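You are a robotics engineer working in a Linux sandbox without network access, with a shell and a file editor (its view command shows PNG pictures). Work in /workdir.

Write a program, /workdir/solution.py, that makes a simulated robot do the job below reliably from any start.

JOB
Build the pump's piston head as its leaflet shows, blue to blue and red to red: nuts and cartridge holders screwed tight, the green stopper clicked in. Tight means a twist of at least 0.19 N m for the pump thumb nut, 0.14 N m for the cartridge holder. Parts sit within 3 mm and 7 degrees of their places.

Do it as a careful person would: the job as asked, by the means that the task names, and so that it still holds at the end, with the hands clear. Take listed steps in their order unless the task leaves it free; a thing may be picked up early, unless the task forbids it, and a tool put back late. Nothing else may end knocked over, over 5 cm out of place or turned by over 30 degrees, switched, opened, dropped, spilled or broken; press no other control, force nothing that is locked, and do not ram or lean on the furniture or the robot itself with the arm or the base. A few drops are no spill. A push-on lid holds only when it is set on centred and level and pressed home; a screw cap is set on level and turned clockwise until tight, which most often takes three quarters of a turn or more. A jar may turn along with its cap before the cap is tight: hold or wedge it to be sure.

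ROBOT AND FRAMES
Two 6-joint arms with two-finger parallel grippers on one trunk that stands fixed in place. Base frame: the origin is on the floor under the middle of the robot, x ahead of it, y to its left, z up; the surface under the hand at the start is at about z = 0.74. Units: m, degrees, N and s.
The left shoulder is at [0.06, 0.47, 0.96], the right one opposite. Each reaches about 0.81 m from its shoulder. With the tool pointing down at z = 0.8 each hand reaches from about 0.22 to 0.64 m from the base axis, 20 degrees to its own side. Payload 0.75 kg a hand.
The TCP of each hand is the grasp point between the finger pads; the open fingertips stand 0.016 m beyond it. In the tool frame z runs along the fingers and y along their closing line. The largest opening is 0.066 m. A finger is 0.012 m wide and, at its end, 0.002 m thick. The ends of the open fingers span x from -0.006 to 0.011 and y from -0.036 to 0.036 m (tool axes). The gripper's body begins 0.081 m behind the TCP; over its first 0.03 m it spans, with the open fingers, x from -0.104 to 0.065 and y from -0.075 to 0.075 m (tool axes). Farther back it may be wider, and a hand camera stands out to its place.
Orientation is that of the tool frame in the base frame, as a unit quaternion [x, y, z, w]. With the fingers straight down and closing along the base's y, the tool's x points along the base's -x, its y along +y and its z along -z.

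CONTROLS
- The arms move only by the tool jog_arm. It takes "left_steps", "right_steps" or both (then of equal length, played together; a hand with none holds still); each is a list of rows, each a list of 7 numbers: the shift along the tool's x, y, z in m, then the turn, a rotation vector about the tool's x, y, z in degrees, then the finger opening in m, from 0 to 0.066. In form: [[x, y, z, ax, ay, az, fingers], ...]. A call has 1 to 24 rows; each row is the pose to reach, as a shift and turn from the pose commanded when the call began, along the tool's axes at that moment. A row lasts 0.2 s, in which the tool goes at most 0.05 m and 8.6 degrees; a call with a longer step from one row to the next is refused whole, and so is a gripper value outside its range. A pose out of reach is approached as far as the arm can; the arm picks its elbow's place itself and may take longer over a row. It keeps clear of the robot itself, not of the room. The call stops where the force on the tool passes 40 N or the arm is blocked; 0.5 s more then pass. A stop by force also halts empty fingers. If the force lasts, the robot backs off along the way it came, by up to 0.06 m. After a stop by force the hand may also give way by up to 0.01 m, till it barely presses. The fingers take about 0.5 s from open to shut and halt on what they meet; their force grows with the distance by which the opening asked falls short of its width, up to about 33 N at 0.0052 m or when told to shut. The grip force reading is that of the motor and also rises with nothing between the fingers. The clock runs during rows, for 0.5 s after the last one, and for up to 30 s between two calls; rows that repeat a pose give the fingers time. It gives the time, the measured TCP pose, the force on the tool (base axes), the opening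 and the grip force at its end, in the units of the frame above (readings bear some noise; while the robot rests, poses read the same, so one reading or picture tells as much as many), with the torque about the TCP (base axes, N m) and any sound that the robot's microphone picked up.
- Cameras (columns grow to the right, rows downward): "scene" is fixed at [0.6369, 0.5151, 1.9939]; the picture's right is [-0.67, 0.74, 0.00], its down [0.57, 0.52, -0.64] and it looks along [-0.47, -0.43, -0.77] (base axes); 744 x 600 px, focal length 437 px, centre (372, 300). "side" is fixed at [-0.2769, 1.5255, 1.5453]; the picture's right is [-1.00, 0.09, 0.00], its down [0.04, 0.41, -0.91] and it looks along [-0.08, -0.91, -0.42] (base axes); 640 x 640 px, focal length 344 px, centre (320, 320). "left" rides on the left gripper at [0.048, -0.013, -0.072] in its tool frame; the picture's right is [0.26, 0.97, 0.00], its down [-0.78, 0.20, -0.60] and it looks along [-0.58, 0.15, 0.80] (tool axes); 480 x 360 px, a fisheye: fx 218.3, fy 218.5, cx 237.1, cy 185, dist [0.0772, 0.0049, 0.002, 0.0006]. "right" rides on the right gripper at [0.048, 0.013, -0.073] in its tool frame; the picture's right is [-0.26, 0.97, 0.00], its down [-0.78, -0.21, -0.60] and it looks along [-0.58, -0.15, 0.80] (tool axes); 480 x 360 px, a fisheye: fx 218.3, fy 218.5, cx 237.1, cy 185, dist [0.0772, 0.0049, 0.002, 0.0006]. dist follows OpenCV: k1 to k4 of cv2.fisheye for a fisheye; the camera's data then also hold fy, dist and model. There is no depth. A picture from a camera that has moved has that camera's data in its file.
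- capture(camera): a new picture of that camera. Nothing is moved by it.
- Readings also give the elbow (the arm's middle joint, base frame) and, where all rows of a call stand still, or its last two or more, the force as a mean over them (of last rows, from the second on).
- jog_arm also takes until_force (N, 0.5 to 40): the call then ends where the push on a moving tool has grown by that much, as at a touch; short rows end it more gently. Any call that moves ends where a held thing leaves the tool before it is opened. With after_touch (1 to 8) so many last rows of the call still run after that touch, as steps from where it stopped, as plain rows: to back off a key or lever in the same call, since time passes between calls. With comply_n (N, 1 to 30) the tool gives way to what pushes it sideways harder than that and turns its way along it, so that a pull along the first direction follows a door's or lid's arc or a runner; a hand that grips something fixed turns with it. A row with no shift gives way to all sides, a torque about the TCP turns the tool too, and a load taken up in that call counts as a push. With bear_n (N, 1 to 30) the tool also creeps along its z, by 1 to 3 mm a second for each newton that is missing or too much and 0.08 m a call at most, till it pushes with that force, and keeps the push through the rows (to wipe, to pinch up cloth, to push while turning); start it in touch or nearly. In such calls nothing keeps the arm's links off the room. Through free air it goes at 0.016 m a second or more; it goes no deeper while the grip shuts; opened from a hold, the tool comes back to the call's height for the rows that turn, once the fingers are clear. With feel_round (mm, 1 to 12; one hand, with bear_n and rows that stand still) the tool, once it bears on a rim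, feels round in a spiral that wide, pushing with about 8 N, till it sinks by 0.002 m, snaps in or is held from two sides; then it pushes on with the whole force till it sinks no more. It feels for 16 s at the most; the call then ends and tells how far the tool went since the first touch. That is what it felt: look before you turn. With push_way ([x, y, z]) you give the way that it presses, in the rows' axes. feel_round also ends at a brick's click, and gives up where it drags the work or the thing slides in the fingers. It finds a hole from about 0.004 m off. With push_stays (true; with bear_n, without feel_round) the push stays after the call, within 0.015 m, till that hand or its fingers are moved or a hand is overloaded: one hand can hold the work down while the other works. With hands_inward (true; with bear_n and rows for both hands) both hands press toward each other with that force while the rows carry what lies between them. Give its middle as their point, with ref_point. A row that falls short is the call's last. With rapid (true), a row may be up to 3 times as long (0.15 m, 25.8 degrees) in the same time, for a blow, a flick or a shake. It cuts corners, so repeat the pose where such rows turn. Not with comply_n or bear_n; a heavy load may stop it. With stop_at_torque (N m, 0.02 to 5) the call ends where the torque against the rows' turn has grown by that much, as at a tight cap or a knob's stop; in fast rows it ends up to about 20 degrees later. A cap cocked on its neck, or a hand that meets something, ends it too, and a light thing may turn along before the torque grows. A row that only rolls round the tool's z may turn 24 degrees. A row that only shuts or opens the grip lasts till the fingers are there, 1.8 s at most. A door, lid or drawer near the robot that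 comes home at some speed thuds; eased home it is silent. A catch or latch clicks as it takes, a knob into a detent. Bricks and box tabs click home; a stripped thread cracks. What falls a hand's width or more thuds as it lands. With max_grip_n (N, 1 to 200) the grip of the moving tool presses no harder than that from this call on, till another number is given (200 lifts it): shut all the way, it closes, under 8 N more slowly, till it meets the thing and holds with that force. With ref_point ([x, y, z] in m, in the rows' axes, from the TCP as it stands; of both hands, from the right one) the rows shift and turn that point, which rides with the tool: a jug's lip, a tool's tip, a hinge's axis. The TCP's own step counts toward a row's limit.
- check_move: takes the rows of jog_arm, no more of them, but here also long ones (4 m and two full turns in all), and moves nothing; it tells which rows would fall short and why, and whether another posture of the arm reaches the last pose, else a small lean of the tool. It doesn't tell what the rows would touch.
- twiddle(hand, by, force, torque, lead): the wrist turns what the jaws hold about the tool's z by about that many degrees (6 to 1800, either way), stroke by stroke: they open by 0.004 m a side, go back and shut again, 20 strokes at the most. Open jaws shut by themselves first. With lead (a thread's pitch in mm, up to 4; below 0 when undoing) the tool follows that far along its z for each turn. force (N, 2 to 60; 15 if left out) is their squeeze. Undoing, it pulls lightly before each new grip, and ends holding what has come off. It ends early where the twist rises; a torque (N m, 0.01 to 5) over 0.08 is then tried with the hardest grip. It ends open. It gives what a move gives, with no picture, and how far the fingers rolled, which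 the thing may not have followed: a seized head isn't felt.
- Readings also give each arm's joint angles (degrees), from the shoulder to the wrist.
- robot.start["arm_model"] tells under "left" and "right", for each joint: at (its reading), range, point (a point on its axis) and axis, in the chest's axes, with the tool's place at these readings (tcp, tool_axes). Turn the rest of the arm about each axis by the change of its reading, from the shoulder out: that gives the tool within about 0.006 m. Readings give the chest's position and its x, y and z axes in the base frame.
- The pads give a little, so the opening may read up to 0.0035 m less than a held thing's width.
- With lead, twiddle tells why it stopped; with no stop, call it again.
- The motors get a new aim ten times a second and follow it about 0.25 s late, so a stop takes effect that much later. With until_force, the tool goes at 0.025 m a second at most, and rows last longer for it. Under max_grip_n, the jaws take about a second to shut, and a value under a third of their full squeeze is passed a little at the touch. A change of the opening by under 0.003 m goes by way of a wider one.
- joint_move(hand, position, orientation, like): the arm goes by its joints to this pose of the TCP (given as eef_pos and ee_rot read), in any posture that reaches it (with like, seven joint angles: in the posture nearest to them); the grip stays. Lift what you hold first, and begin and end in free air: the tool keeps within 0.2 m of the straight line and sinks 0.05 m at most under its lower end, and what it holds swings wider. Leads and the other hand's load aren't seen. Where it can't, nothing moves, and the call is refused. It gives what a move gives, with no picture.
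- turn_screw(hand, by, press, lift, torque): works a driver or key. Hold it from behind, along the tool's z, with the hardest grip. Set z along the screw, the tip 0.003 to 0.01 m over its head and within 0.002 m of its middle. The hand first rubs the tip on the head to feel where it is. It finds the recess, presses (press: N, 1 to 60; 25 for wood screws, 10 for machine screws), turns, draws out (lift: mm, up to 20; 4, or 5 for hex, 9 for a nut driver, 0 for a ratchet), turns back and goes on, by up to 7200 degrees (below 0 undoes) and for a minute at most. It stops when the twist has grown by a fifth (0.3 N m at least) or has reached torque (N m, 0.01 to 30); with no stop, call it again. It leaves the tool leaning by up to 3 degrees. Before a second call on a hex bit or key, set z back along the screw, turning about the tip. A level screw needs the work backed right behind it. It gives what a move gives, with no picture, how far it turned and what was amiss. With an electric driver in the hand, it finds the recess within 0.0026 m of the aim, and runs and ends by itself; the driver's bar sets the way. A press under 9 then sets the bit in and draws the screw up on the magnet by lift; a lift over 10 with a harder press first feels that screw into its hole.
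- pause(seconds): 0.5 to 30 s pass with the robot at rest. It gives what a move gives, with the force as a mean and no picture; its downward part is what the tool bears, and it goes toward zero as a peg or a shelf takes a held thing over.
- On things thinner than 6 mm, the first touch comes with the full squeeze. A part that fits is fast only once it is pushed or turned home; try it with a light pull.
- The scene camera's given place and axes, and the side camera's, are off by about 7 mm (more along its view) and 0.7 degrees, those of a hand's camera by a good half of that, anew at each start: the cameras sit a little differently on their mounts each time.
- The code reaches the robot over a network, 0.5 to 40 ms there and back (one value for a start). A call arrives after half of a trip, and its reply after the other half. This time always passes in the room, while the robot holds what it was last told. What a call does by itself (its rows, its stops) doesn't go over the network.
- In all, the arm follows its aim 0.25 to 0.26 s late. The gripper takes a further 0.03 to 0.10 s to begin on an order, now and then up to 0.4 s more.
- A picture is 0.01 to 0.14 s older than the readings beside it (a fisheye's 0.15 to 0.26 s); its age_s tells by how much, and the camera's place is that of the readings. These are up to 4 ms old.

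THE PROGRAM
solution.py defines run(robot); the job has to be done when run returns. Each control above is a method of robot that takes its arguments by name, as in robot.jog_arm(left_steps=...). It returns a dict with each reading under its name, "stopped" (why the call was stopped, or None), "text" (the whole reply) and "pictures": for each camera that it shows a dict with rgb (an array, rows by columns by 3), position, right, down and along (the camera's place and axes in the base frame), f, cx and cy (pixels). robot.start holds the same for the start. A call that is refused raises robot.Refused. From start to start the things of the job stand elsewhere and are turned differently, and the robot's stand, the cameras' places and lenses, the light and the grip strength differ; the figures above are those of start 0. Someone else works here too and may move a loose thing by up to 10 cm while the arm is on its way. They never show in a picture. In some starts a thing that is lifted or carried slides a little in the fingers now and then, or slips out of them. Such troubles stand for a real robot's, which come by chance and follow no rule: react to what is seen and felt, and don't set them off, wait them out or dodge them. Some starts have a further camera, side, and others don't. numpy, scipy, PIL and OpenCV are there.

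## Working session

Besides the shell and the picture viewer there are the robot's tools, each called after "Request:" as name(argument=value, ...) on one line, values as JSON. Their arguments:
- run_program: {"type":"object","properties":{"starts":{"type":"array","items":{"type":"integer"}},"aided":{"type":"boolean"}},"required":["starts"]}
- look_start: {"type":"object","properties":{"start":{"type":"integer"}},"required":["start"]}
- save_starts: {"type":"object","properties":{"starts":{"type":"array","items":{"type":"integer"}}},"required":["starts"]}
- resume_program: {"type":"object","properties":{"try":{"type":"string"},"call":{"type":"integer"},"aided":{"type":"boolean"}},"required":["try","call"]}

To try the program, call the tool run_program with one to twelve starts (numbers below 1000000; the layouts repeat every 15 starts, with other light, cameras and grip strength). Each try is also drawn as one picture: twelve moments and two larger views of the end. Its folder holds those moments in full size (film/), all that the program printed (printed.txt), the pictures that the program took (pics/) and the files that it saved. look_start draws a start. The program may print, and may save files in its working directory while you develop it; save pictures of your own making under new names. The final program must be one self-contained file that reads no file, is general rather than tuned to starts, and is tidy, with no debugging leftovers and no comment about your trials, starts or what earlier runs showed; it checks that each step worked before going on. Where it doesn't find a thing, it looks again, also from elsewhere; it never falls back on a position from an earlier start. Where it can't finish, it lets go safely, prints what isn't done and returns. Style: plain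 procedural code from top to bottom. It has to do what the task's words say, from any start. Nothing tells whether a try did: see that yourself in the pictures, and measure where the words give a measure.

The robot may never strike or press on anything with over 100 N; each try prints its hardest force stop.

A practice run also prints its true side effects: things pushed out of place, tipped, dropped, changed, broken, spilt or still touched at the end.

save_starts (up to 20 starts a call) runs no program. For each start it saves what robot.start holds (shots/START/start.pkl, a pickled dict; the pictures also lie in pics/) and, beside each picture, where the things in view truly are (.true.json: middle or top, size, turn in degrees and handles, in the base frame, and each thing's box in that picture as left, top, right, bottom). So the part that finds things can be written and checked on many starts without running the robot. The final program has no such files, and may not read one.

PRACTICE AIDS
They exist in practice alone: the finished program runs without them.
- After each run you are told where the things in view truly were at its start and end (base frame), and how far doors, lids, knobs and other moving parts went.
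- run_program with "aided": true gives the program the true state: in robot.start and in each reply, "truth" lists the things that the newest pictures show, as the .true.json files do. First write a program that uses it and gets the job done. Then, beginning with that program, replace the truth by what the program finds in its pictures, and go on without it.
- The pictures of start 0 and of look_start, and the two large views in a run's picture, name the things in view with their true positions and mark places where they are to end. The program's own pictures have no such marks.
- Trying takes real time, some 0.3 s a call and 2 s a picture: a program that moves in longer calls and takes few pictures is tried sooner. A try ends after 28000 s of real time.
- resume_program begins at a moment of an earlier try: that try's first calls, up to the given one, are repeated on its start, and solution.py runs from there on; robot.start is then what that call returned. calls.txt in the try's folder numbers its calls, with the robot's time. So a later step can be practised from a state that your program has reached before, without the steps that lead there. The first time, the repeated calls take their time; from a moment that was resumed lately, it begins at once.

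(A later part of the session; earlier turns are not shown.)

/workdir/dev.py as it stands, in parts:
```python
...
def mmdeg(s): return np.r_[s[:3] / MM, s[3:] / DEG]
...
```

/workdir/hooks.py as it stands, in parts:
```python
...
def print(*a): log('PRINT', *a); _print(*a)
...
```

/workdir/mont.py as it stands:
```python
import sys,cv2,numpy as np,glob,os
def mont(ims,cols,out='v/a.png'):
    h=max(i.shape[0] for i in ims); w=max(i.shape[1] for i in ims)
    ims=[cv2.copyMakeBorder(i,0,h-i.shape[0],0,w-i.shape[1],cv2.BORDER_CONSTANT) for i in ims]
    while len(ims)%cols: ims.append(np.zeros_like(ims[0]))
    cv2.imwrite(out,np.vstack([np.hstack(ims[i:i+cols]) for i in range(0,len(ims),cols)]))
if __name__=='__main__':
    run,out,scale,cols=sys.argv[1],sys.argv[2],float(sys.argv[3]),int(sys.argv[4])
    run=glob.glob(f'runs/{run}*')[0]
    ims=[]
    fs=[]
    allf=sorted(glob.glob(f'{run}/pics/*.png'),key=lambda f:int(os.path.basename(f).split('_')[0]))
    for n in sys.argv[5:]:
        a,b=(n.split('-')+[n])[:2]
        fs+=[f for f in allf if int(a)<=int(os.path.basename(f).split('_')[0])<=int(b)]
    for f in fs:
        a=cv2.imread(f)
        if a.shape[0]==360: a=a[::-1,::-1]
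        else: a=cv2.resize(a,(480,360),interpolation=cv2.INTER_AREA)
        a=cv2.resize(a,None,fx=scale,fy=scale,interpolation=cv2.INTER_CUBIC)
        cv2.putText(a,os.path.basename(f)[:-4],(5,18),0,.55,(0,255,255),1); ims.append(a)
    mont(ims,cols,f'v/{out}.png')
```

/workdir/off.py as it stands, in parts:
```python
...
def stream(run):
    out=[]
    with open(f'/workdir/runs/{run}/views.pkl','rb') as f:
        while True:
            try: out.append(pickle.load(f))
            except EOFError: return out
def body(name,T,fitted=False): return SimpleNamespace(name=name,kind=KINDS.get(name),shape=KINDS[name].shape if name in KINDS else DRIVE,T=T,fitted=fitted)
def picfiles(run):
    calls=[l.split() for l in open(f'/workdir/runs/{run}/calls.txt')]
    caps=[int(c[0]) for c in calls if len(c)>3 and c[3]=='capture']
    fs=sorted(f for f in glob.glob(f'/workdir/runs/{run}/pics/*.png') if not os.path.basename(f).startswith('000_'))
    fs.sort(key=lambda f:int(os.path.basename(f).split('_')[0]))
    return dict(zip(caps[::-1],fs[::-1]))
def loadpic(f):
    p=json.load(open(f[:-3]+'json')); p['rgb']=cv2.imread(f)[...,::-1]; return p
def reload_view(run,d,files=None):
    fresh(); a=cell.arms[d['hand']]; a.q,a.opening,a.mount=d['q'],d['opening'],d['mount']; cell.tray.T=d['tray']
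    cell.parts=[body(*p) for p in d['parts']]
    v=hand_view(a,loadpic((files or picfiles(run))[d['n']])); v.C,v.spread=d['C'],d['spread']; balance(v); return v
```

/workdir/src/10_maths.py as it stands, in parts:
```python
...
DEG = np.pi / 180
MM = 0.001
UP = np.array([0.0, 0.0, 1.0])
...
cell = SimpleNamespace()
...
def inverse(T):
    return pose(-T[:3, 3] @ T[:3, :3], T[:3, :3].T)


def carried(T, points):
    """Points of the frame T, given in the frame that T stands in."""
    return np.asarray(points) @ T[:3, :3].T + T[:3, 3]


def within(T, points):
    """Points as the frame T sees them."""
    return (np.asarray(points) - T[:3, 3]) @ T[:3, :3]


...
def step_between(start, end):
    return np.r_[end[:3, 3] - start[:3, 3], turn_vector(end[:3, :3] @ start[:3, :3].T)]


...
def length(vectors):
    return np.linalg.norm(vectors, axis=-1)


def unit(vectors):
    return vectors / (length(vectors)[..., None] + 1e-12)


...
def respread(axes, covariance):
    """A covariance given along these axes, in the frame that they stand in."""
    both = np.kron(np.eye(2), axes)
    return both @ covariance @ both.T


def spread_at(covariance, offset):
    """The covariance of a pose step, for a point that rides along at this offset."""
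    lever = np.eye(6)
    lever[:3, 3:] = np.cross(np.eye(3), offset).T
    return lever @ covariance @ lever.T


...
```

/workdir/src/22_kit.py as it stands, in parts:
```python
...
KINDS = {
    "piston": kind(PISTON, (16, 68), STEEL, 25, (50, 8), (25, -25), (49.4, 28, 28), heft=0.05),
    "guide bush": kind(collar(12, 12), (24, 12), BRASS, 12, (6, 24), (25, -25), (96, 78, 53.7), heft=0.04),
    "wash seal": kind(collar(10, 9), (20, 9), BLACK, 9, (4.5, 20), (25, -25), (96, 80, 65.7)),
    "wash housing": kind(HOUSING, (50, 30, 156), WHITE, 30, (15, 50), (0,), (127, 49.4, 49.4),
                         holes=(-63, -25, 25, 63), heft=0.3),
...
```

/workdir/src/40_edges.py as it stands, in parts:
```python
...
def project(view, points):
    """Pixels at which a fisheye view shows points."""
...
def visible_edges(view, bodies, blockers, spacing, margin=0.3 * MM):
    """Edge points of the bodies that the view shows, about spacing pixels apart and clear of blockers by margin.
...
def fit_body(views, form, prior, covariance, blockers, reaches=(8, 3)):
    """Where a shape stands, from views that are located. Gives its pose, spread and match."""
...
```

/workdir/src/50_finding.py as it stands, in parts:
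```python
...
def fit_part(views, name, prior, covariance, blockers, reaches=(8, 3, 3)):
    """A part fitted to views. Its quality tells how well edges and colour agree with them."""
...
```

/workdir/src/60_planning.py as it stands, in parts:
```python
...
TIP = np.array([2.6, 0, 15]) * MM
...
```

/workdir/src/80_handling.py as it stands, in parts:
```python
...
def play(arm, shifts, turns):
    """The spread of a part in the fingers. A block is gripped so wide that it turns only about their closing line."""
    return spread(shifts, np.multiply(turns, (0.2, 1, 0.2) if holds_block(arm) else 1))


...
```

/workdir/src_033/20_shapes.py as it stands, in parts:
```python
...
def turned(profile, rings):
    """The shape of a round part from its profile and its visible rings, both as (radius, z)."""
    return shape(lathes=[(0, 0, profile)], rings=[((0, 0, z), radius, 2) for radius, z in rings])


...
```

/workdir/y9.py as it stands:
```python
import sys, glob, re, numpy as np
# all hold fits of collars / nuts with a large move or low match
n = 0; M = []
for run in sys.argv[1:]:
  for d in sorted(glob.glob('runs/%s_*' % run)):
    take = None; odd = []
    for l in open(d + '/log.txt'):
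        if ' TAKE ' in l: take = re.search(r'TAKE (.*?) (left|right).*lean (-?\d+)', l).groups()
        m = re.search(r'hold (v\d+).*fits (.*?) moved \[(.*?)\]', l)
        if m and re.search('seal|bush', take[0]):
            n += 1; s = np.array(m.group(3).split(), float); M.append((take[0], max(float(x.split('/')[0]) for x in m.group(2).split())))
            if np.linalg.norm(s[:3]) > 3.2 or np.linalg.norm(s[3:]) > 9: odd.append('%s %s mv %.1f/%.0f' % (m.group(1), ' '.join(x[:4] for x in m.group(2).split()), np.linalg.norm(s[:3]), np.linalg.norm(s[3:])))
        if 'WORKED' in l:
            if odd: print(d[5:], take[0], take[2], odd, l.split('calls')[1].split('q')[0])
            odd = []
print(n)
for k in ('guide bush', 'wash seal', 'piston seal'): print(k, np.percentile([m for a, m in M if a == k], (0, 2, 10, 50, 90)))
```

```bash
cd /workdir && cat dev.py hooks.py | cut -c1-260; python3 y9.py 040 034 030 028 024
```

```text
import pickle, time, json, traceback
np.set_printoptions(precision=2, suppress=True, linewidth=200)
LOG = []
def log(*a):
    s = '%6.1f ' % cell.reply['time_s'] + ' '.join(('%.2f' % x if isinstance(x, (float, np.floating)) else str(x)) for x in a)
    LOG.append(s); open('log.txt', 'a').write(s + '\n')
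def mmdeg(s): return np.r_[s[:3] / MM, s[3:] / DEG]
def intray(T): return mmdeg(step_between(np.eye(4), inverse(cell.tray.T) @ T))
def ptray(T): return np.r_[within(cell.tray.T, T[:3, 3]) / MM, T[:2, 2] / DEG]
NV = [0]
def snap(v, name, bodies=None):
    im = cv2.resize(v.image.astype('u1')[..., ::-1].copy(), None, fx=2, fy=2, interpolation=cv2.INTER_CUBIC)
    bodies = [cell.tray] + cell.parts if bodies is None else bodies
    if bodies:
        for q in project(v, visible_edges(v, bodies, [], 2)[0]): im[int(round(q[1] * 2 + .5)), int(round(q[0] * 2 + .5))] = (255, 0, 255)
    NV[0] += 1
    cv2.imwrite('v%03d_%s.jpg' % (NV[0], name.replace(' ', '_')), im[::-1, ::-1], [cv2.IMWRITE_JPEG_QUALITY, 93])
def err(arm): return mmdeg(pose_error(arm, arm.q))
import re as _re
class Spy:
    def __init__(s, robot, n=0): s.r = robot; s.n = n; s.start = robot.start; s.Refused = robot.Refused; s.seen = set()
    def __getattr__(s, name):
        def f(**k):
            s.n += 1; r = getattr(s.r, name)(**k)
            for line in r['text'].split('\n'):
                key = _re.sub(r'[-\d.]+', '#', line)
                if name != 'capture' and not _re.match(r'(left_|right_|time_s|chest|left joints|right joints)', line) and (key not in s.seen or _re.search('short|sound|heard|stop|click|thud|slid|left the', line)):
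                    s.seen.add(key); log('   TEXT', s.n, name, line[:400])
            return r
        return f
def save_state():
    d = dict(vars(cell)); d.pop('robot'); d.pop('reply'); pickle.dump(d, open('state_%d.pkl' % cell.robot.n, 'wb')); log('STATE', cell.robot.n)
def load_state(robot, run, n):
    vars(cell).update(pickle.load(open(f'/workdir/runs/{run}/state_{n}.pkl', 'rb'))); cell.robot = Spy(robot, n); take_readings(robot.start)
    for k in KINDS.values(): k.table = grip_table(k)
    if not hasattr(cell, 'drive'): cell.drive = SimpleNamespace(name='drive block', T=cell.tray.T, shape=DRIVE, fitted=True); cell.parts.append(cell.drive)
    for p in without(cell.parts, cell.drive): p.kind = KINDS[p.name]; p.shape = p.kind.shape
    for a in cell.arms.values(): weigh_fixes(a)
    cell.tray.shape = TRAY; cell.table.shape = TABLE
# dev-only hooks
def wrap(name):
    def deco(f):
        old = globals()[name]; globals()[name] = lambda *a, **k: f(old, *a, **k)
    return deco
LAST = SimpleNamespace(view=None, fits=[])
def keep(tag, part):
    v = LAST.view; snap(v, tag + '_' + part.name.split()[-1])
    with open('views.pkl', 'ab') as f:
        pickle.dump(dict(tag=tag, nv=NV[0], n=v.n, hand=v.arm.hand, C=v.C, q=v.q, opening=v.arm.opening, mount=v.arm.mount, name=part.name, T=part.T, prior=LAST.prior, tray=cell.tray.T, spread=v.spread, C0=v.C0, spread0=v.spread0,
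                         parts=[(p.name, p.T, p.fitted) for p in without(cell.parts, part)]), f)
    return 'v%d cam %.2f/%d' % (NV[0], v.match, v.support) + ' fits ' + ' '.join('%.2f/%.2f' % (f.match, f.quality) for f in LAST.fits)
@wrap('locate')
def _(old, v):
    v.C0, v.spread0 = v.C, v.spread; old(v)
    if not v.located: log('   unlocated', v.match, v.support)
@wrap('look')
def _(old, arm):
    v = LAST.view = old(arm); v.n = cell.robot.n; LAST.fits = []; return v
@wrap('fit_part')
def _(old, views, name, prior, *a):
    f = old(views, name, prior, *a)
    if not LAST.fits: LAST.prior = prior
    LAST.fits.append(f); return f
@wrap('take_stock')
def _(old, views):
    m = old(views); log('STOCK missing', [k for k in KINDS if missing(k)], '; '.join('%s %.2f %s' % (p.name, p.score, ptray(p.T).round().astype(int)) for p in cell.parts if not p.fitted))
    pickle.dump(dict(tray=cell.tray.T, leaflet=cell.leaflet.T, views=[(v.n, v.arm.hand, v.C, v.q, v.arm.mount) for v in views], parts=[(p.name, p.T, p.fitted) for p in cell.parts]), open('stock_%d.pkl' % cell.robot.n, 'wb')); return m
@wrap('see_part')
def _(old, arm, part, *a):
    T = part.T
    try: return old(arm, part, *a)
    finally: log('  see', keep('see', part), 'moved', mmdeg(step_between(T, part.T)))
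@wrap('see_hold')
def _(old, arm):
    s = old(arm); log('  hold', keep('hold', arm.load), 'moved', mmdeg(s), 'camjump', mmdeg(step_between(LAST.view.C0 @ inverse(arm.mount) @ arm.hold, arm.load.T))[:3], 'at', ptray(arm.load.T)); return s
@wrap('see_seated')
def _(old, arm, part, seat):
    try: return old(arm, part, seat)
    finally: log('  SEATED', part.name, keep('seat', part), mmdeg(step_between(seat, part.T)))
def st(arm, tag, frame=None, goal=None):
    r = cell.reply; T = tool_pose(arm); tq = np.array(r[arm.hand + '_ft_torque'])
    F = T @ (frame if frame is not None else arm.hold if arm.load else pose(TIP))
    log('   ' + tag, ptray(F) if goal is None else mmdeg(step_between(goal, F)), 'F', np.array(r[arm.hand + '_contact_force']), 'w %.1f' % (arm.opening / MM))
@wrap('steer')
def _(old, arm, frame, goal, press=0.):
    old(arm, frame, goal, press); st(arm, 'press' if press else 'steer', frame, None if press else goal)
    if press > 5.5 * MM and arm.load.name == 'stopper': snap(hand_view(arm, cell.robot.capture(camera=arm.hand)['pictures'][arm.hand]), 'touch', [])
@wrap('sink')
def _(old, arm, depth, *a):
    old(arm, depth, *a); st(arm, 'sink %.0f' % (depth / MM))
@wrap('glide')
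def _(old, arm, goal, *a, **k):
    old(arm, goal, *a, **k); st(arm, 'glide', pose(TIP), goal @ pose(TIP))
@wrap('take')
def _(old, plan):
    G = plan.part.T @ plan.grip
    log('TAKE', plan.part.name, plan.arm.hand, 'cost', plan.cost, 'direct', plan.direct, 'from', ptray(plan.part.T), 'lean %.0f' % (np.arctan2(-plan.grip[2, 0], -plan.grip[2, 2]) / DEG), 'cant %.0f' % (plan.grip[2, 1] / DEG), 'q', (posture(plan.arm, G) / DEG).
    try: old(plan)
    finally: st(plan.arm, 'gripped %.0f N' % cell.reply[plan.arm.hand + '_grasp_force'], pose(TIP), plan.part.T @ plan.grip @ pose(TIP))
@wrap('work_in')
def _(old, arm, entry, depth):
    n = cell.robot.n; r = old(arm, entry, depth); log('  WORKED', arm.load.name, 'calls', cell.robot.n - n, 'reached', r / MM, 'of', depth / MM, 'q', (arm.q / DEG).round()); return r
@wrap('plan_strokes')
def _(old, part, seat):
    p = old(part, seat); log('STROKES', p.arm.hand, p.lean / DEG, p.azimuths[[0, -1]] / DEG, 'lags', p.arm.lags[:, 1:3].ravel() / DEG); return p
@wrap('stroke')
def _(old, plan, centre, az, pace, **k):
    r = old(plan, centre, az, pace, **k); arm = plan.arm; T = tool_pose(arm); F = np.array(cell.reply[arm.hand + '_contact_force'])
    log('   stroke', 'slow' if pace < 5 * DEG else 'quick', r, 'off', stroke_miss(plan, centre, az[-1]) @ rot_z(az[-1]) / MM, 'z %.1f' % (ptray(T @ pose(TIP))[2] - (arm.load.kind.seat_z + arm.load.kind.grip_height) / MM), 'turned %.0f' % (wrapped(az[0] - headi
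@wrap('restate')
def _(old, arm, q):
    T = chain(arm, arm.q)[0]
    try: old(arm, q)
    except Exception as e: log('  RESTATE refused', (q / DEG).round(), e); raise
    log('   restate', mmdeg(step_between(T, chain(arm, arm.q)[0])))
@wrap('refit_drive')
def _(old, views): old(views); log('DRIVE', intray(cell.drive.T))
@wrap('guess_aim')
def _(old, arm): old(arm); st(arm, 'guess', pose(TIP))
@wrap('fit_seated')
def _(old, views, *a):
    f = old(views, *a)
    if len(views) != 1: log('  GUIDE', f.name, len(views), f.match, f.quality, ptray(f.T))
    return f
@wrap('fit')
def _(old, name, y):
    cell.step = (name, y); save_state(); log('FIT', name, y); return old(name, y)
@wrap('wake')
def _(old, robot): old(Spy(robot))
_print = print
def print(*a): log('PRINT', *a); _print(*a)
RESUME = None
@wrap('run')
def _(old, robot):
    global wake, meet_tray, survey, fit
    t0 = time.time()
    try:
        if RESUME:
            load_state(robot, *RESUME); s0, f0, step = survey, fit, cell.step; order = [(n, y) for n, k in KINDS.items() for y in k.seats]
            wake = lambda r: None; meet_tray = lambda: None; survey = lambda *a: s0(*a) if a else None
            fit = lambda n, y: f0(n, y) if order.index(step) <= order.index((n, y)) < order.index(step) + STEPS else None
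        old(robot)
    except Exception: log(traceback.format_exc()); _print('CRASH', traceback.format_exc()[-300:])
    log('END real', time.time() - t0, 'cpu', time.process_time())
STEPS = 99
040_start208 piston seal 45 ['v38 0.34 0.41 0.63 mv 5.6/21', 'v40 0.55 0.64 0.64 mv 6.6/3']  10 reached 10.68 of 11.00 
034_start200 piston seal 40 ['v30 0.43 0.79 0.80 mv 3.5/2']  2 reached 13.31 of 11.00 
030_start178 piston seal 45 ['v39 0.51 0.59 0.60 mv 4.1/1']  15 reached 15.08 of 11.00 
028_start154 wash seal 25 ['v19 0.42 0.75 0.75 mv 3.2/4']  3 reached 16.68 of 16.00 
024_start95 wash seal 40 ['v18 0.27 0.76 0.76 mv 3.3/5']  15 reached 15.98 of 16.00 
024_start96 wash seal 40 ['v30 0.36 0.50 0.57 mv 4.0/7']  18 reached 14.94 of 16.00 
024_start99 piston seal 40 ['v36 0.63 0.72 0.73 mv 4.7/1']  42 reached 14.36 of 11.00 
675
guide bush [0.62 0.66 0.72 0.79 0.83]
wash seal [0.53  0.566 0.62  0.71  0.77 ]
piston seal [0.57   0.6036 0.68   0.75   0.81  ]
```

```bash
cd /workdir && grep -n -E "STATE|TAKE|hold v|WORKED|Look|seated|Gave" runs/040_start208/log.txt | cut -c1-220 | tail -32; cat src/45_looking.py
```

```text
95: 205.9 STATE 147
97: 205.9 TAKE wash seal left cost 6.39 direct True from [-180.33  301.71    0.16    0.01   -0.  ] lean 45 cant 0 q [-17.  44.  96. -38.  73. 146.] to [ -0. -25.]
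103: 223.3   hold v22 cam 0.86/403 fits 0.39/0.37 0.66/0.66 0.65/0.65 moved [-1.71  0.94  2.32 -0.6   0.26 -0.27] camjump [-0.53 -0.12  0.65] at [ -2.72 -22.51 118.86   0.42   0.26]
105: 224.9   hold v23 cam 0.85/402 fits 0.67/0.67 0.67/0.67 0.62/0.47 moved [ 0.34 -0.12  0.04 -0.29 -0.18 -0.09] camjump [-0.28  0.09 -0.53] at [  1.03 -25.13 101.76  -0.41   0.01]
110: 229.0   WORKED wash seal calls 3 reached 22.42 of 16.00 q [-50.  63.  39.  10.  33.  -7.]
112: 232.5 STATE 167
114: 232.5 TAKE wash housing left cost 15.41 direct False from [ 34.71 224.85   0.71  -0.15  -0.12] lean 25 cant 0 q [-22.  59.  51. -26.  62.  79.] to [-108.  120.]
120: 256.6   hold v26 cam 0.70/128 fits 0.82/0.70 0.82/0.70 0.82/0.70 moved [-0.14 -0.    0.04  0.15  0.21 -0.01] camjump [-3.04 -0.52  1.07] at [-112.23  115.97   23.54    0.3     0.43]
122: 258.5   hold v27 cam 0.78/138 fits 0.83/0.71 0.84/0.71 0.83/0.71 moved [-0.01 -0.   -0.03  0.01  0.04 -0.01] camjump [-1.51  0.47  0.39] at [-108.76  118.88    8.32   -0.08    0.79]
130: 267.8 TAKE wash housing right cost 6.60 direct True from [-108.3   119.33    1.05   -0.13   -0.23] lean 40 cant 0 q [ 60.  56.  64. -41.  30.  61.] to [0. 0.]
135: 295.6   hold v30 cam 0.88/459 fits 0.71/0.59 0.71/0.59 0.71/0.59 moved [-0.03  1.78  1.02  0.32 -0.17 -0.13] camjump [ 167.61 -118.87  -27.1 ] at [  2.99  -3.02 146.18  -0.49   0.1 ]
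137: 297.4   hold v31 cam 0.88/446 fits 0.68/0.57 0.68/0.57 0.68/0.57 moved [-0.01 -0.29  0.01  0.01 -0.03  0.  ] camjump [ 165.78 -117.35  -41.6 ] at [  1.14  -1.76 131.95  -0.27   0.4 ]
146: 307.5   WORKED wash housing calls 7 reached 76.53 of 77.60 q [ 29.  56.  52.  45.  56. -79.]
148: 312.2 STATE 215
150: 312.2 TAKE piston seal right cost 4.35 direct True from [-193.93  149.72   -0.17    0.01   -0.  ] lean 30 cant 0 q [ 69.  61.  51. -29.  51.  65.] to [ 0. 25.]
155: 329.9   hold v34 cam 0.78/475 fits 0.75/0.52 0.75/0.52 0.75/0.52 moved [ 0.14  0.13  0.36  0.34 -1.05 -0.13] camjump [-0.48  0.15 -1.11] at [ -1.62  25.33 113.18  -1.42  -0.67]
157: 331.4   hold v35 cam 0.82/448 fits 0.73/0.55 0.74/0.56 0.74/0.56 moved [ 0.12  0.04 -0.1  -0.1   0.1  -0.  ] camjump [ 0.28 -0.01 -0.82] at [ 0.54 24.29 98.93  0.42  0.02]
161: 334.6   WORKED piston seal calls 2 reached 15.72 of 11.00 q [41. 52. 51.  5. 49.  2.]
163: 337.8 STATE 233
165: 337.8 TAKE piston seal left cost 5.99 direct True from [  7.65 331.86   0.12  -0.     0.  ] lean 45 cant 0 q [ -5.  52.  78. -54.  60. 118.] to [ -0. -25.]
170: 356.2   hold v38 cam 0.86/426 fits 0.34/0.26 0.41/0.34 0.63/0.54 moved [-3.29  3.34  3.02 -1.26 18.79 -8.52] camjump [-0.05  0.01 -0.02] at [ -5.56 -22.52 118.24  18.25  -0.45]
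171: 358.9   hold v39 cam 0.82/335 fits 0.62/0.50 0.64/0.53 0.64/0.50 moved [-0.26  0.1   0.05  0.   -0.07  0.06] camjump [0.11 0.38 0.05] at [ -2.51 -23.32 112.11  -0.04  -0.18]
173: 360.3   hold v40 cam 0.82/376 fits 0.55/0.43 0.64/0.52 0.64/0.51 moved [-4.96  4.4  -0.05 -1.89  1.19 -2.34] camjump [-0.02  0.03 -0.92] at [ -5.8  -18.89  97.96   1.53   1.53]
184: 370.4   WORKED piston seal calls 10 reached 10.68 of 11.00 q [-55.  60.  53.  73.  19. -66.]
186: 373.6 PRINT Looking again, as the piston seal is not on its guide.
193: 475.0 PRINT Looking again, as no loose piston seal is to be seen.
200: 583.2 PRINT Looking again, as no loose piston seal is to be seen.
207: 691.6 PRINT Looking again, as no loose piston seal is to be seen.
214: 799.2 PRINT Looking again, as no loose piston seal is to be seen.
221: 905.7 PRINT Looking again, as no loose piston seal is to be seen.
228:1015.5 PRINT Looking again, as no loose piston seal is to be seen.
235:1124.0 PRINT Gave up, as no loose piston seal is to be seen. Not done: piston seal, pump head, thumb nut, thumb nut, inlet cartridge, outlet cartridge, cartridge holder, cartridge holder, stopper.

# ---------------------------------------------------------------- looking

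# One finger in the tool's frame, in millimetres, with y counted from its pad: sharp edges and two hulls.
FINGER_EDGES = np.array([[(6.65, 0.08, 15.76), (-1.41, 0, 15.58)], [(-1.41, 0, 15.58), (-22.96, 5.94, -44.49)],
                         [(7.98, 1.83, 16.96), (15.18, 16.98, -18.49)], [(2.11, 1.89, -2.36), (-15.93, 6.86, -52.57)],
                         [(2.11, 1.89, -2.36), (10.35, 6.14, -43.96)]])
FINGER_HULLS = [np.array([(7, 0, 16), (-2, 0, 16), (8.5, 2.5, 16), (-2, 2.5, 16), (18.5, 5.5, -38), (18.5, 26, -38),
                          (-25, 6, -48), (-25, 26, -40)]),
                np.array([(x, y, z) for y in (6, 26.5) for x, z in
                          ((18, -37), (25.5, -45), (27, -51), (24, -57), (19, -82), (-20, -82), (-26, -50))])]


def drawn_mount(hand):
    """The camera's pose in the tool's frame by the drawing."""
    side = SIDE[hand]
    axes = np.array([(0.256 * side, 0.9666, 0), (-0.7754, 0.2053 * side, -0.5972), (-0.5772, 0.153 * side, 0.8021)])
    return pose((0.0483, -0.0122 * side, -0.0729), Rotation.from_matrix(axes.T).as_matrix())


def fit_mount(arm, pictures):
    """Finds how the camera sits on the hand from pictures of its wide open fingers, starting from many guesses."""
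    lines = [(edge + (0, WIDEST / 2 / MM, 0)) * (1, side, 1) for edge in FINGER_EDGES for side in (-1, 1)]
    fingers = SimpleNamespace(T=np.eye(4), shape=shape(lines=lines))
    drawn, fits = drawn_mount(arm.hand), []
    views = [develop(picture, drawn) for picture in pictures]
    for offset in itertools.product(np.arange(-10, 11, 5) * MM, repeat=3):
        mount = drawn @ pose(offset)
        for reach in (20, 8, 3, 3):
            for view in views:
                view.C = mount
            sets = [(view, *visible_edges(view, [fingers], [], 5)[:2]) for view in views]
            step, _, merit = register(sets, mount[:3, 3], step_between(drawn, mount), spread(3.5, 0.3), reach)
            mount = moved(mount, -step)
        fits.append((merit.mean(), mount))
    arm.mount = max(fits, key=lambda each: each[0])[1]


def hand_view(arm, picture):
    """A view of a hand's picture with the fingers masked, placed where the arm is taken to be."""
    view = develop(picture, arm.mount)
    fingers = np.zeros(view.clear.shape, np.uint8)
    for hull, side in itertools.product(FINGER_HULLS, (-1, 1)):
        corners = (hull * MM + (0, arm.opening / 2, 0)) * (1, side, 1)
        points = np.vstack([(corners[:, None] * share + corners * (1 - share)).reshape(-1, 3) for share in (0.25, 0.5)])
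        cv2.fillConvexPoly(fingers, cv2.convexHull(project(view, points).round().astype(np.int32)), 1)
    view.clear *= 1 - cv2.dilate(fingers, np.ones((5, 5), np.uint8))
    tool = tool_pose(arm)
    view.arm, view.q, view.C = arm, arm.q, tool @ arm.mount
    view.spread = spread_at(pose_doubt(arm) + spread(0.35, 0.15), view.C[:3, 3] - tool[:3, 3])
    return view


def locate(view):
    """Fits a view to the tray and the pump's blocks. A good fit becomes a fix for its arm."""
    arm, prior, doubt = view.arm, view.C, view.spread
    reaches = (40, 16, 8, 3)[np.searchsorted((-2.5, -1.2), -np.sqrt(doubt[3:, 3:].trace()) / DEG):]
    landmarks = [cell.tray] + [part for part in cell.parts if part.fitted and len(part.shape.boxes)]
    fit_camera(view, landmarks, without(cell.parts, *landmarks), 2 * doubt, reaches)
    view.located = view.match > 0.45 and view.support > 25
    if not view.located:
        view.C, view.spread = prior, doubt
        return
    tool = view.C @ inverse(arm.mount)
    arm.fixes.append(SimpleNamespace(q=view.q, error=step_between(chain(arm, view.q)[0], tool),
                                     spread=spread_at(view.spread, tool[:3, 3] - view.C[:3, 3]) + spread(0.15, 0.08)))
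    weigh_fixes(arm)


def balance(view):
    """Sets view.tint (hue, saturation and value, with the table's grey as white) and view.dots (dark spots)."""
    places = plan_grid((-0.24, -0.5), (0.11, 0.5), 0.01)
    pixels = project(view, floor_points(places))
    expected = np.where(on_tray(places)[..., None], TRAY_COLOUR, 1)
    ratios = (sample(view.image, pixels) / expected)[sample(view.clear, pixels) > 0.99]
    white = np.median(ratios, axis=0) if len(ratios) else view.image.mean((0, 1))
    view.tint = cv2.cvtColor((view.image / white).astype(np.float32), cv2.COLOR_RGB2HSV)
    disc = cv2.getStructuringElement(cv2.MORPH_ELLIPSE, (13, 13))
    filled = cv2.morphologyEx(view.tint[..., 2], cv2.MORPH_CLOSE, disc)
    view.dots = cv2.dilate(1 - view.tint[..., 2] / (filled + 0.01), np.ones((3, 3)))


def look(arm):
    """Takes a picture with a hand's camera and locates it."""
    view = hand_view(arm, cell.robot.capture(camera=arm.hand)["pictures"][arm.hand])
    for each in cell.arms.values():
        if each.load:
            each.load.T = tool_pose(each) @ each.hold
    locate(view)
    balance(view)
    return view
```

```bash
cd /workdir && cat > y10.py <<'E'
import sys
from off import *
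def fits_for(run, d, files, first):
    v = reload_view(run, d, files); arm = v.arm; name = d['name']; arm.load = body(name, d['T'])
    tool = v.C @ inverse(arm.mount); prior = d['prior']
    hs = play(arm, (1.2, 0.7, 1), (1.5, 2, 1)) if first else play(arm, (0.5, 0.3, 0.5), (1, 1.5, 0.4))
    out = []
    for sh, tu, reaches in ((0, 0, (4, 3, 3)), (3, 0, (16, 8, 3, 3)), (2.2, 2.2, (10, 3, 3)), (5, 5, (20, 8, 3, 3))):
        doubt = respread(tool[:3, :3], hs + play(arm, sh * np.array((1, 0.15, 1)), tu * np.array((0.8, 2.4, 0.3))))
        doubt = spread_at(doubt, prior[:3, 3] - carried(tool, TIP))
        f = fit_part([v], name, prior, doubt, [cell.tray] + cell.parts, reaches)
        s = mmdeg(step_between(prior, f.T)); g = (within(tool, carried(f.T, KINDS[name].grip_height * UP)) - TIP) / MM
        out.append((f, '%.2f/%.2f mv %.1f/%.0f g(%.0f,%.0f)' % (f.match, f.quality, length(s[:3]), length(s[3:]), g[0], g[2])))
    return v, out
if __name__ == '__main__':
    for run, nv in (('040_start208', 38), ('040_start208', 22), ('034_start200', 30), ('030_start178', 39), ('030_start178', 38), ('028_start154', 19), ('024_start95', 18), ('024_start96', 30), ('024_start99', 36), ('024_start99', 35)):
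        S = stream(run); files = picfiles(run)
        for i, d in enumerate(S):
            if d['nv'] == nv and d['tag'] == 'hold':
                first = S[i - 1]['tag'] != 'hold'
                print(run, nv, d['name'], first, ' | '.join(t for _, t in fits_for(run, d, files, first)[1]))
E
python3 y10.py
```

```text
040_start208 38 piston seal True 0.34/0.26 mv 1.2/1 g(0,1) | 0.48/0.37 mv 9.6/2 g(1,-9) | 0.41/0.34 mv 5.9/7 g(2,-5) | 0.63/0.54 mv 5.6/21 g(2,-4)
040_start208 22 wash seal True 0.39/0.37 mv 1.3/3 g(4,-1) | 0.66/0.66 mv 3.1/1 g(3,-3) | 0.66/0.66 mv 3.0/1 g(3,-3) | 0.65/0.65 mv 3.3/0 g(3,-4)
034_start200 30 piston seal True 0.43/0.28 mv 1.0/1 g(1,1) | 0.80/0.57 mv 3.4/2 g(5,1) | 0.79/0.57 mv 3.5/2 g(5,1) | 0.80/0.57 mv 3.6/2 g(5,1)
030_start178 39 piston seal False 0.51/0.47 mv 0.3/0 g(1,-1) | 0.58/0.52 mv 5.1/1 g(3,-5) | 0.59/0.54 mv 4.1/1 g(2,-4) | 0.60/0.53 mv 6.9/1 g(4,-6)
030_start178 38 piston seal True 0.43/0.37 mv 1.2/2 g(2,-1) | 0.58/0.50 mv 8.8/1 g(5,-9) | 0.58/0.52 mv 1.8/1 g(0,-1) | 0.59/0.51 mv 9.4/1 g(5,-9)
028_start154 19 wash seal True 0.42/0.41 mv 1.8/6 g(0,4) | 0.74/0.74 mv 3.4/3 g(1,-1) | 0.75/0.74 mv 3.2/4 g(1,-1) | 0.75/0.74 mv 3.4/4 g(1,-1)
024_start95 18 wash seal True 0.27/0.26 mv 0.4/4 g(3,0) | 0.75/0.61 mv 3.3/4 g(1,-2) | 0.76/0.62 mv 3.3/5 g(1,-2) | 0.76/0.62 mv 3.3/5 g(1,-2)
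024_start96 30 wash seal True 0.36/0.34 mv 0.5/1 g(4,0) | 0.69/0.67 mv 2.1/1 g(3,-2) | 0.50/0.50 mv 4.0/7 g(4,-3) | 0.57/0.52 mv 3.3/20 g(4,4)
024_start99 36 piston seal False 0.63/0.38 mv 0.4/1 g(2,-2) | 0.72/0.43 mv 5.1/1 g(4,-6) | 0.72/0.43 mv 4.7/1 g(4,-6) | 0.73/0.44 mv 5.9/2 g(4,-7)
024_start99 35 piston seal True 0.45/0.29 mv 1.6/1 g(3,-1) | 0.71/0.48 mv 1.9/1 g(2,-2) | 0.72/0.49 mv 1.8/2 g(2,-2) | 0.66/0.40 mv 14.7/18 g(-10,9)
```

```bash
cd /workdir && cat > y11.py <<'E'
from y10 import *
rows = []
for run, nv in (('040_start208', 38), ('030_start178', 38), ('030_start178', 39), ('024_start99', 36)):
    S = stream(run); files = picfiles(run)
    for i, d in enumerate(S):
        if d['nv'] == nv and d['tag'] == 'hold':
            v, out = fits_for(run, d, files, S[i - 1]['tag'] != 'hold')
            c = project(v, carried(d['prior'], 4.5 * MM * UP)).round().astype(int); R = 44; k = 4
            raw = loadpic(files[d['n']])['rgb']
            base = cv2.resize(np.ascontiguousarray(raw[c[1] - R:c[1] + R, c[0] - R:c[0] + R, ::-1]), None, fx=k, fy=k, interpolation=cv2.INTER_CUBIC)
            tiles = [base[::-1, ::-1].copy()]
            for T in [d['prior']] + [f.T for f, _ in out[1:]]:
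                im = base.copy()
                for q in project(v, visible_edges(v, [body(d['name'], T)], [], 1.5)[0]):
                    p = ((q - c + R + .5) * k - .5).round().astype(int); cv2.circle(im, tuple(int(x) for x in p), 1, (255, 0, 0), -1)
                tiles.append(im[::-1, ::-1])
            rows.append(np.hstack(tiles))
cv2.imwrite('v/a.png', np.vstack(rows))
E
python3 y11.py; cat src/20_shapes.py | tail -30
```

```text
            along, a, b = np.eye(3)[axis], i * np.eye(3)[(axis + 1) % 3], j * np.eye(3)[(axis + 2) % 3]
            add_line(centre + (a + b - along) * half, centre + (a + b + along) * half,
                     np.r_[a, b] * (index >= len(boxes)))
    for x, y, profile in lathes:
        for (r0, z0), (r1, z1) in zip(profile, profile[1:]):
            if z1 > z0:
                cones.append(np.array([x, y, z0, z1, r0, r1]) * MM)
    for centre, radius, axis in rings:
        add_ring(np.array(centre) * MM, radius * MM, axis)
    for a, b in lines:
        add_line(np.array(a) * MM, np.array(b) * MM)
    solids = [centred(box) for box in [*boxes, *filling]]
    return SimpleNamespace(edges=np.vstack([np.zeros((0, 13)), *edges]), boxes=np.reshape(solids, (-1, 6)),
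                           cones=np.reshape(cones, (-1, 6)))


def turned(profile, rings):
    """The shape of a round part from its profile and its visible rings, both as (radius, z)."""
    return shape(lathes=[(0, 0, profile)], rings=[((0, 0, z), radius, 2) for radius, z in rings])


def collar(radius, height, chamfer=0.8):
    """A ring with chamfered edges that slides on a piston."""
    wall = [(radius, chamfer), (radius, height - chamfer)]
    return turned(wall, wall + [(radius - chamfer, height), (4.3, height - 0.3)])


def mirrored(*rings):
    return [((x, side * y, z), radius, axis) for (x, y, z), radius, axis in rings for side in (-1, 1)]
```

View /workdir/v/a.png

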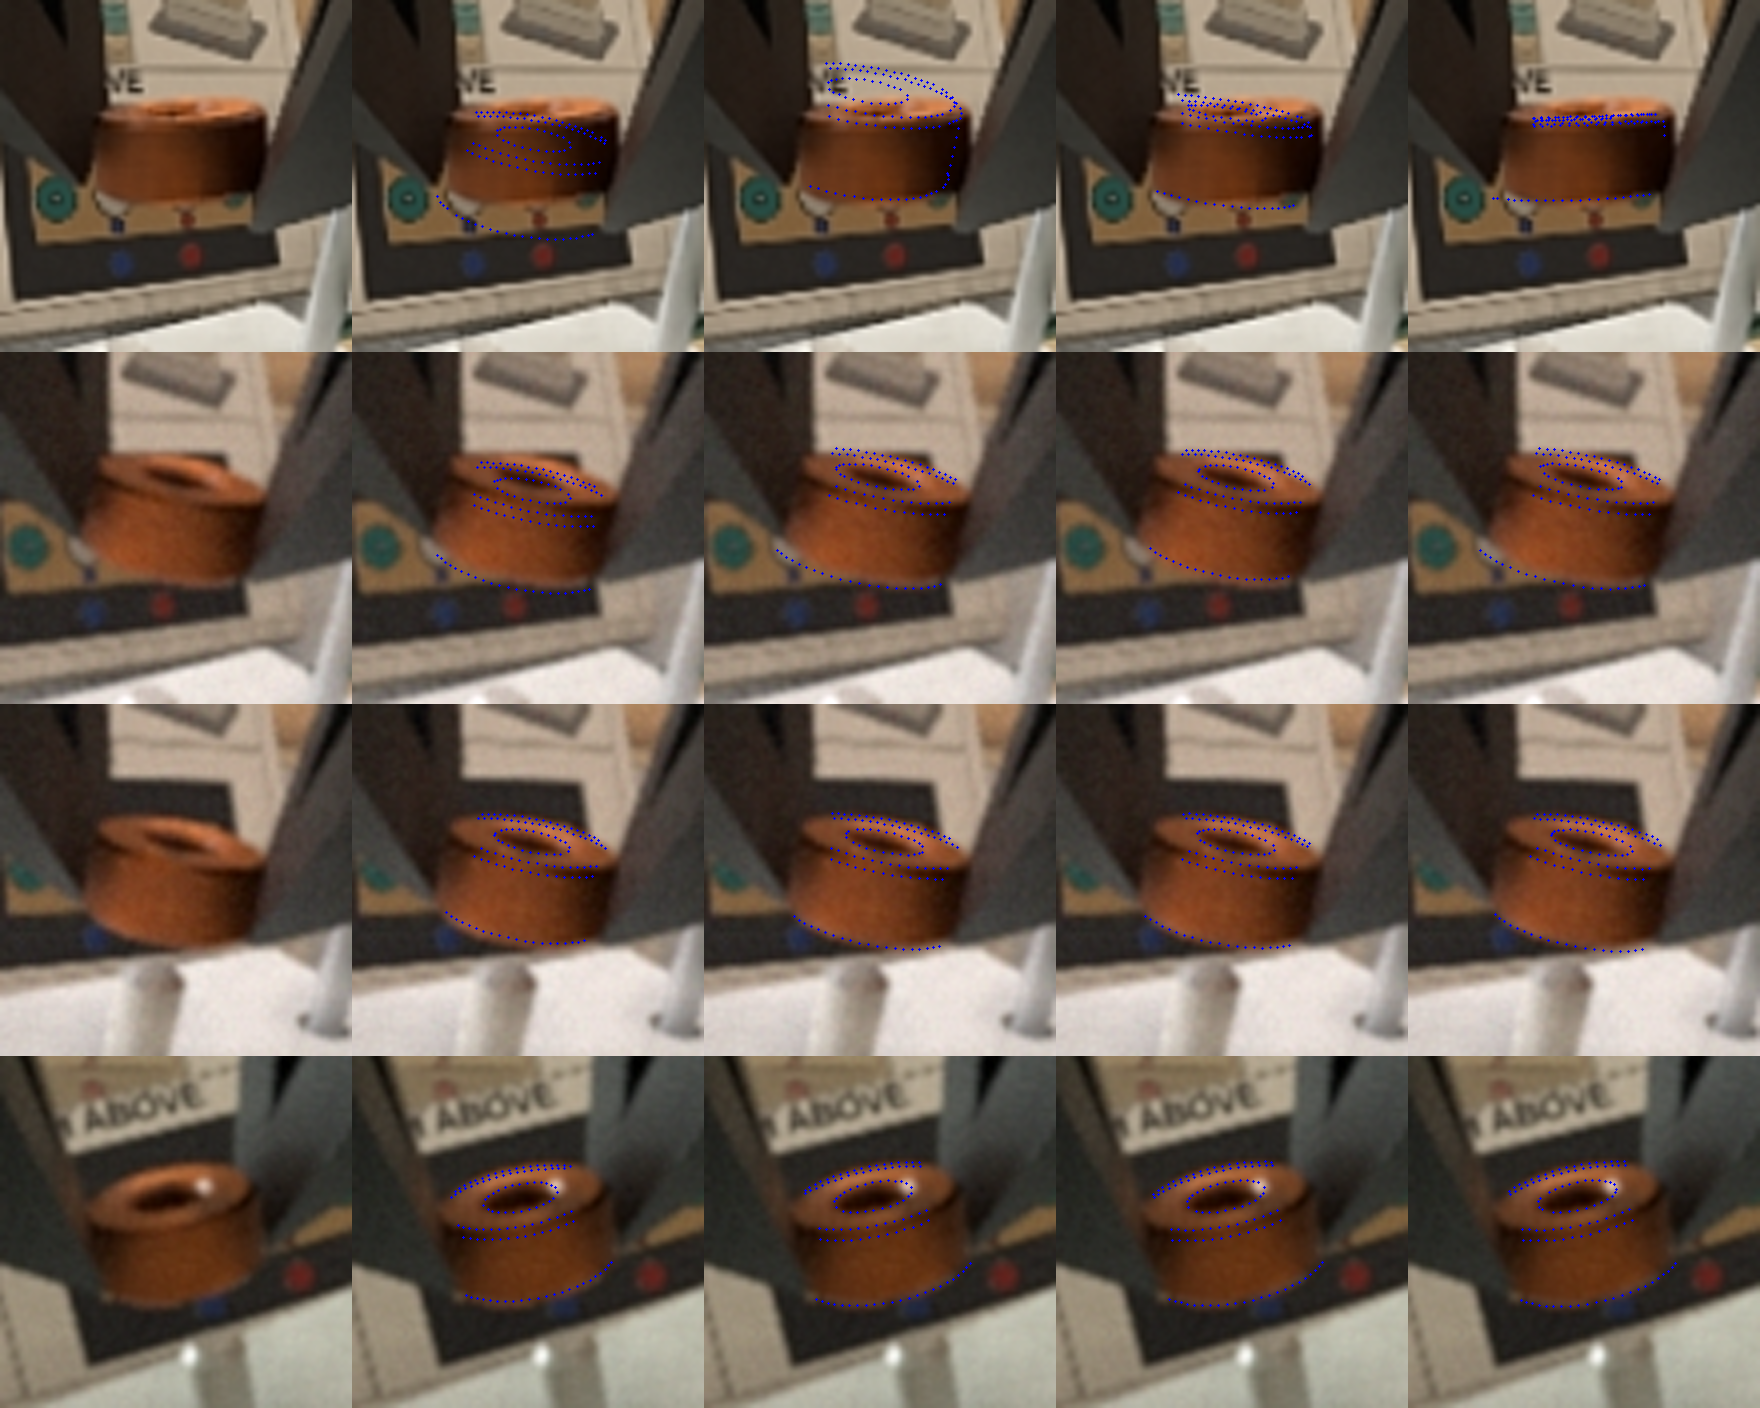

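```bash
cd /workdir && cat > y12.py <<'E'
from off import *
import collections
R = collections.defaultdict(list)
def form(r, h, foot, c=0.8):
    wall = [(r, c), (r, h - c)]
    return turned(wall, [(r - foot[0], foot[1]), (r, h - c), (r - c, h), (4.3, h - 0.3)])
FEET = [(0, .8), (.35, .25), (.3, 0), (0, 0)]
for d0 in sorted(glob.glob('runs/040_*') + glob.glob('runs/034_*') + glob.glob('runs/030_*') + glob.glob('runs/028_*')):
    run = d0[5:]; S = stream(run); files = picfiles(run)
    for i, d in enumerate(S):
        name = d['name']
        if d['tag'] == 'hold' and S[i - 1]['tag'] == 'see' and name in ('guide bush', 'wash seal', 'piston seal'):
            v = reload_view(run, d, files); arm = v.arm; arm.load = body(name, d['T']); tool = v.C @ inverse(arm.mount); prior = d['prior']
            ray = unit(carried(prior, 4.5 * MM * UP) - v.C[:3, 3]); elev = np.arcsin(-ray @ prior[:3, 2]) / DEG
            doubt = respread(tool[:3, :3], play(arm, (4, .7, 4), (1.5, 2, 1))); row = []
            for foot in FEET:
                k = KINDS[name]; f = fit_body([v], form(k.radius / MM, k.height / MM, foot), prior, doubt, [], (10, 3, 3))
                row += [step_between(prior, f.T)[:3] @ ray / MM, f.match]
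            R[name, int(elev // 10) * 10].append(row)
for k in sorted(R):
    a = np.array(R[k]); print(k, len(a), ' | '.join('%5.1f ±%.1f %.3f' % (np.median(a[:, 2 * j]), a[:, 2 * j].std(), a[:, 2 * j + 1].mean()) for j in range(len(FEET))))
E
time python3 y12.py
```

```text
('guide bush', 20) 17  -0.6 ±0.6 0.724 |   0.3 ±0.5 0.725 |   1.7 ±0.5 0.719 |   2.8 ±0.7 0.716
('guide bush', 30) 44   0.0 ±0.9 0.787 |   0.2 ±1.0 0.777 |   1.2 ±1.0 0.766 |   2.5 ±1.0 0.765
('guide bush', 40) 19  -0.1 ±0.7 0.811 |  -0.3 ±0.7 0.799 |   0.5 ±0.7 0.787 |   1.9 ±0.7 0.783
('guide bush', 50) 7  -0.5 ±0.4 0.795 |  -1.1 ±0.4 0.791 |  -0.4 ±0.5 0.788 |   0.9 ±0.4 0.777
('piston seal', 10) 2  -6.1 ±2.2 0.483 |  -3.4 ±0.8 0.511 |  -2.2 ±1.4 0.524 |  -1.2 ±0.5 0.506
('piston seal', 20) 16  -0.6 ±1.3 0.705 |   1.1 ±1.3 0.699 |   2.9 ±1.3 0.692 |   4.3 ±1.4 0.690
('piston seal', 30) 37  -0.2 ±0.8 0.745 |   0.4 ±0.7 0.743 |   1.8 ±0.7 0.741 |   3.3 ±0.8 0.739
('piston seal', 40) 23   0.2 ±0.6 0.777 |   0.2 ±0.6 0.767 |   1.4 ±0.7 0.759 |   3.1 ±0.6 0.752
('piston seal', 50) 1   1.3 ±0.0 0.736 |   0.9 ±0.0 0.728 |   1.7 ±0.0 0.737 |   3.2 ±0.0 0.724
('piston seal', 80) 1   1.3 ±0.0 0.588 |   1.1 ±0.0 0.576 |   1.1 ±0.0 0.578 |   1.5 ±0.0 0.587
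('wash seal', 10) 4  -2.7 ±2.8 0.639 |   0.2 ±2.6 0.651 |  -1.0 ±3.5 0.645 |   3.6 ±2.9 0.656
('wash seal', 20) 19  -0.3 ±1.5 0.662 |   1.3 ±1.3 0.669 |   3.0 ±1.4 0.660 |   4.3 ±1.6 0.663
('wash seal', 30) 43   0.6 ±1.2 0.696 |   0.9 ±1.2 0.690 |   2.3 ±1.3 0.682 |   3.9 ±1.3 0.679
('wash seal', 40) 19   0.7 ±1.0 0.732 |   0.6 ±1.1 0.728 |   1.7 ±1.1 0.725 |   3.3 ±1.1 0.720
('wash seal', 50) 2   1.1 ±0.0 0.753 |   0.5 ±0.0 0.749 |   1.2 ±0.0 0.740 |   2.6 ±0.0 0.742
real	0m12.772s
user	0m11.011s
sys	0m0.776s
```

```bash
cd /workdir && sed -i 's/^FEET = .*/FEET = [(0, .8), (.45, .35), (.55, .35), (.7, .2)]/' y12.py && python3 y12.py; grep -h "hold v" runs/0{28,30,34,40}_*/log.txt | python3 -c "
import sys,re,numpy as np
M=np.array([re.search(r'moved \[(.*?)\]',l).group(1).split() for l in sys.stdin],float)
b=M[np.linalg.norm(M[:,:3],axis=1)>3]; np.set_printoptions(precision=1,suppress=True)
print(len(M),len(b)); print(np.c_[np.hypot(b[:,0],b[:,1]),b[:,2],np.hypot(b[:,3],b[:,4])].T)"
```

```text
('guide bush', 20) 17  -0.6 ±0.6 0.724 |  -0.5 ±0.5 0.729 |  -0.8 ±0.5 0.727 |  -0.7 ±0.4 0.724
('guide bush', 30) 44   0.0 ±0.9 0.787 |  -0.7 ±0.9 0.777 |  -1.0 ±0.9 0.776 |  -1.0 ±1.0 0.772
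('guide bush', 40) 19  -0.1 ±0.7 0.811 |  -1.0 ±0.7 0.798 |  -1.4 ±0.7 0.796 |  -1.4 ±0.7 0.793
('guide bush', 50) 7  -0.5 ±0.4 0.795 |  -1.5 ±0.4 0.794 |  -1.9 ±0.4 0.795 |  -2.3 ±0.4 0.796
('piston seal', 10) 2  -6.1 ±2.2 0.483 |  -4.0 ±0.5 0.510 |  -3.9 ±0.2 0.502 |  -3.4 ±0.1 0.506
('piston seal', 20) 16  -0.6 ±1.3 0.705 |  -0.0 ±1.3 0.700 |  -0.5 ±1.2 0.699 |  -0.3 ±1.4 0.697
('piston seal', 30) 37  -0.2 ±0.8 0.745 |  -0.6 ±0.8 0.745 |  -1.1 ±0.8 0.743 |  -1.1 ±0.8 0.741
('piston seal', 40) 23   0.2 ±0.6 0.777 |  -0.5 ±0.6 0.769 |  -1.1 ±0.6 0.766 |  -1.4 ±0.6 0.763
('piston seal', 50) 1   1.3 ±0.0 0.736 |   0.1 ±0.0 0.727 |  -0.4 ±0.0 0.727 |  -0.7 ±0.0 0.718
('piston seal', 80) 1   1.3 ±0.0 0.588 |   1.4 ±0.0 0.548 |   1.5 ±0.0 0.547 |   1.4 ±0.0 0.550
('wash seal', 10) 4  -2.7 ±2.8 0.639 |  -1.0 ±2.7 0.647 |  -1.3 ±2.6 0.653 |  -0.9 ±2.6 0.655
('wash seal', 20) 19  -0.3 ±1.5 0.662 |   0.4 ±1.2 0.671 |  -0.1 ±1.3 0.666 |   0.1 ±1.3 0.663
('wash seal', 30) 43   0.6 ±1.2 0.696 |  -0.1 ±1.2 0.689 |  -0.5 ±1.2 0.687 |  -0.5 ±1.2 0.681
('wash seal', 40) 19   0.7 ±1.0 0.732 |  -0.2 ±1.0 0.728 |  -1.0 ±1.1 0.726 |  -1.3 ±1.1 0.723
('wash seal', 50) 2   1.1 ±0.0 0.753 |  -0.2 ±0.0 0.750 |  -0.5 ±0.0 0.752 |  -0.8 ±0.2 0.759
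1717 18
[[ 3.3  0.9  2.4  1.7  5.4  1.8  1.4  0.2  4.9  4.   2.9  5.   2.6  2.7
   2.   4.7  6.6  0.6]
 [ 0.2  3.1  1.9 -3.8  2.8  2.4 -6.2 -4.1  0.2  1.  -2.  -0.9  2.4 -2.4
   2.3  3.  -0.1 -4. ]
 [ 4.2  3.5  1.9  7.3 16.4  0.5  0.6  0.4 10.5  0.6  2.2  9.1  8.6  0.5
   0.7 18.8  2.2  0.6]]
```

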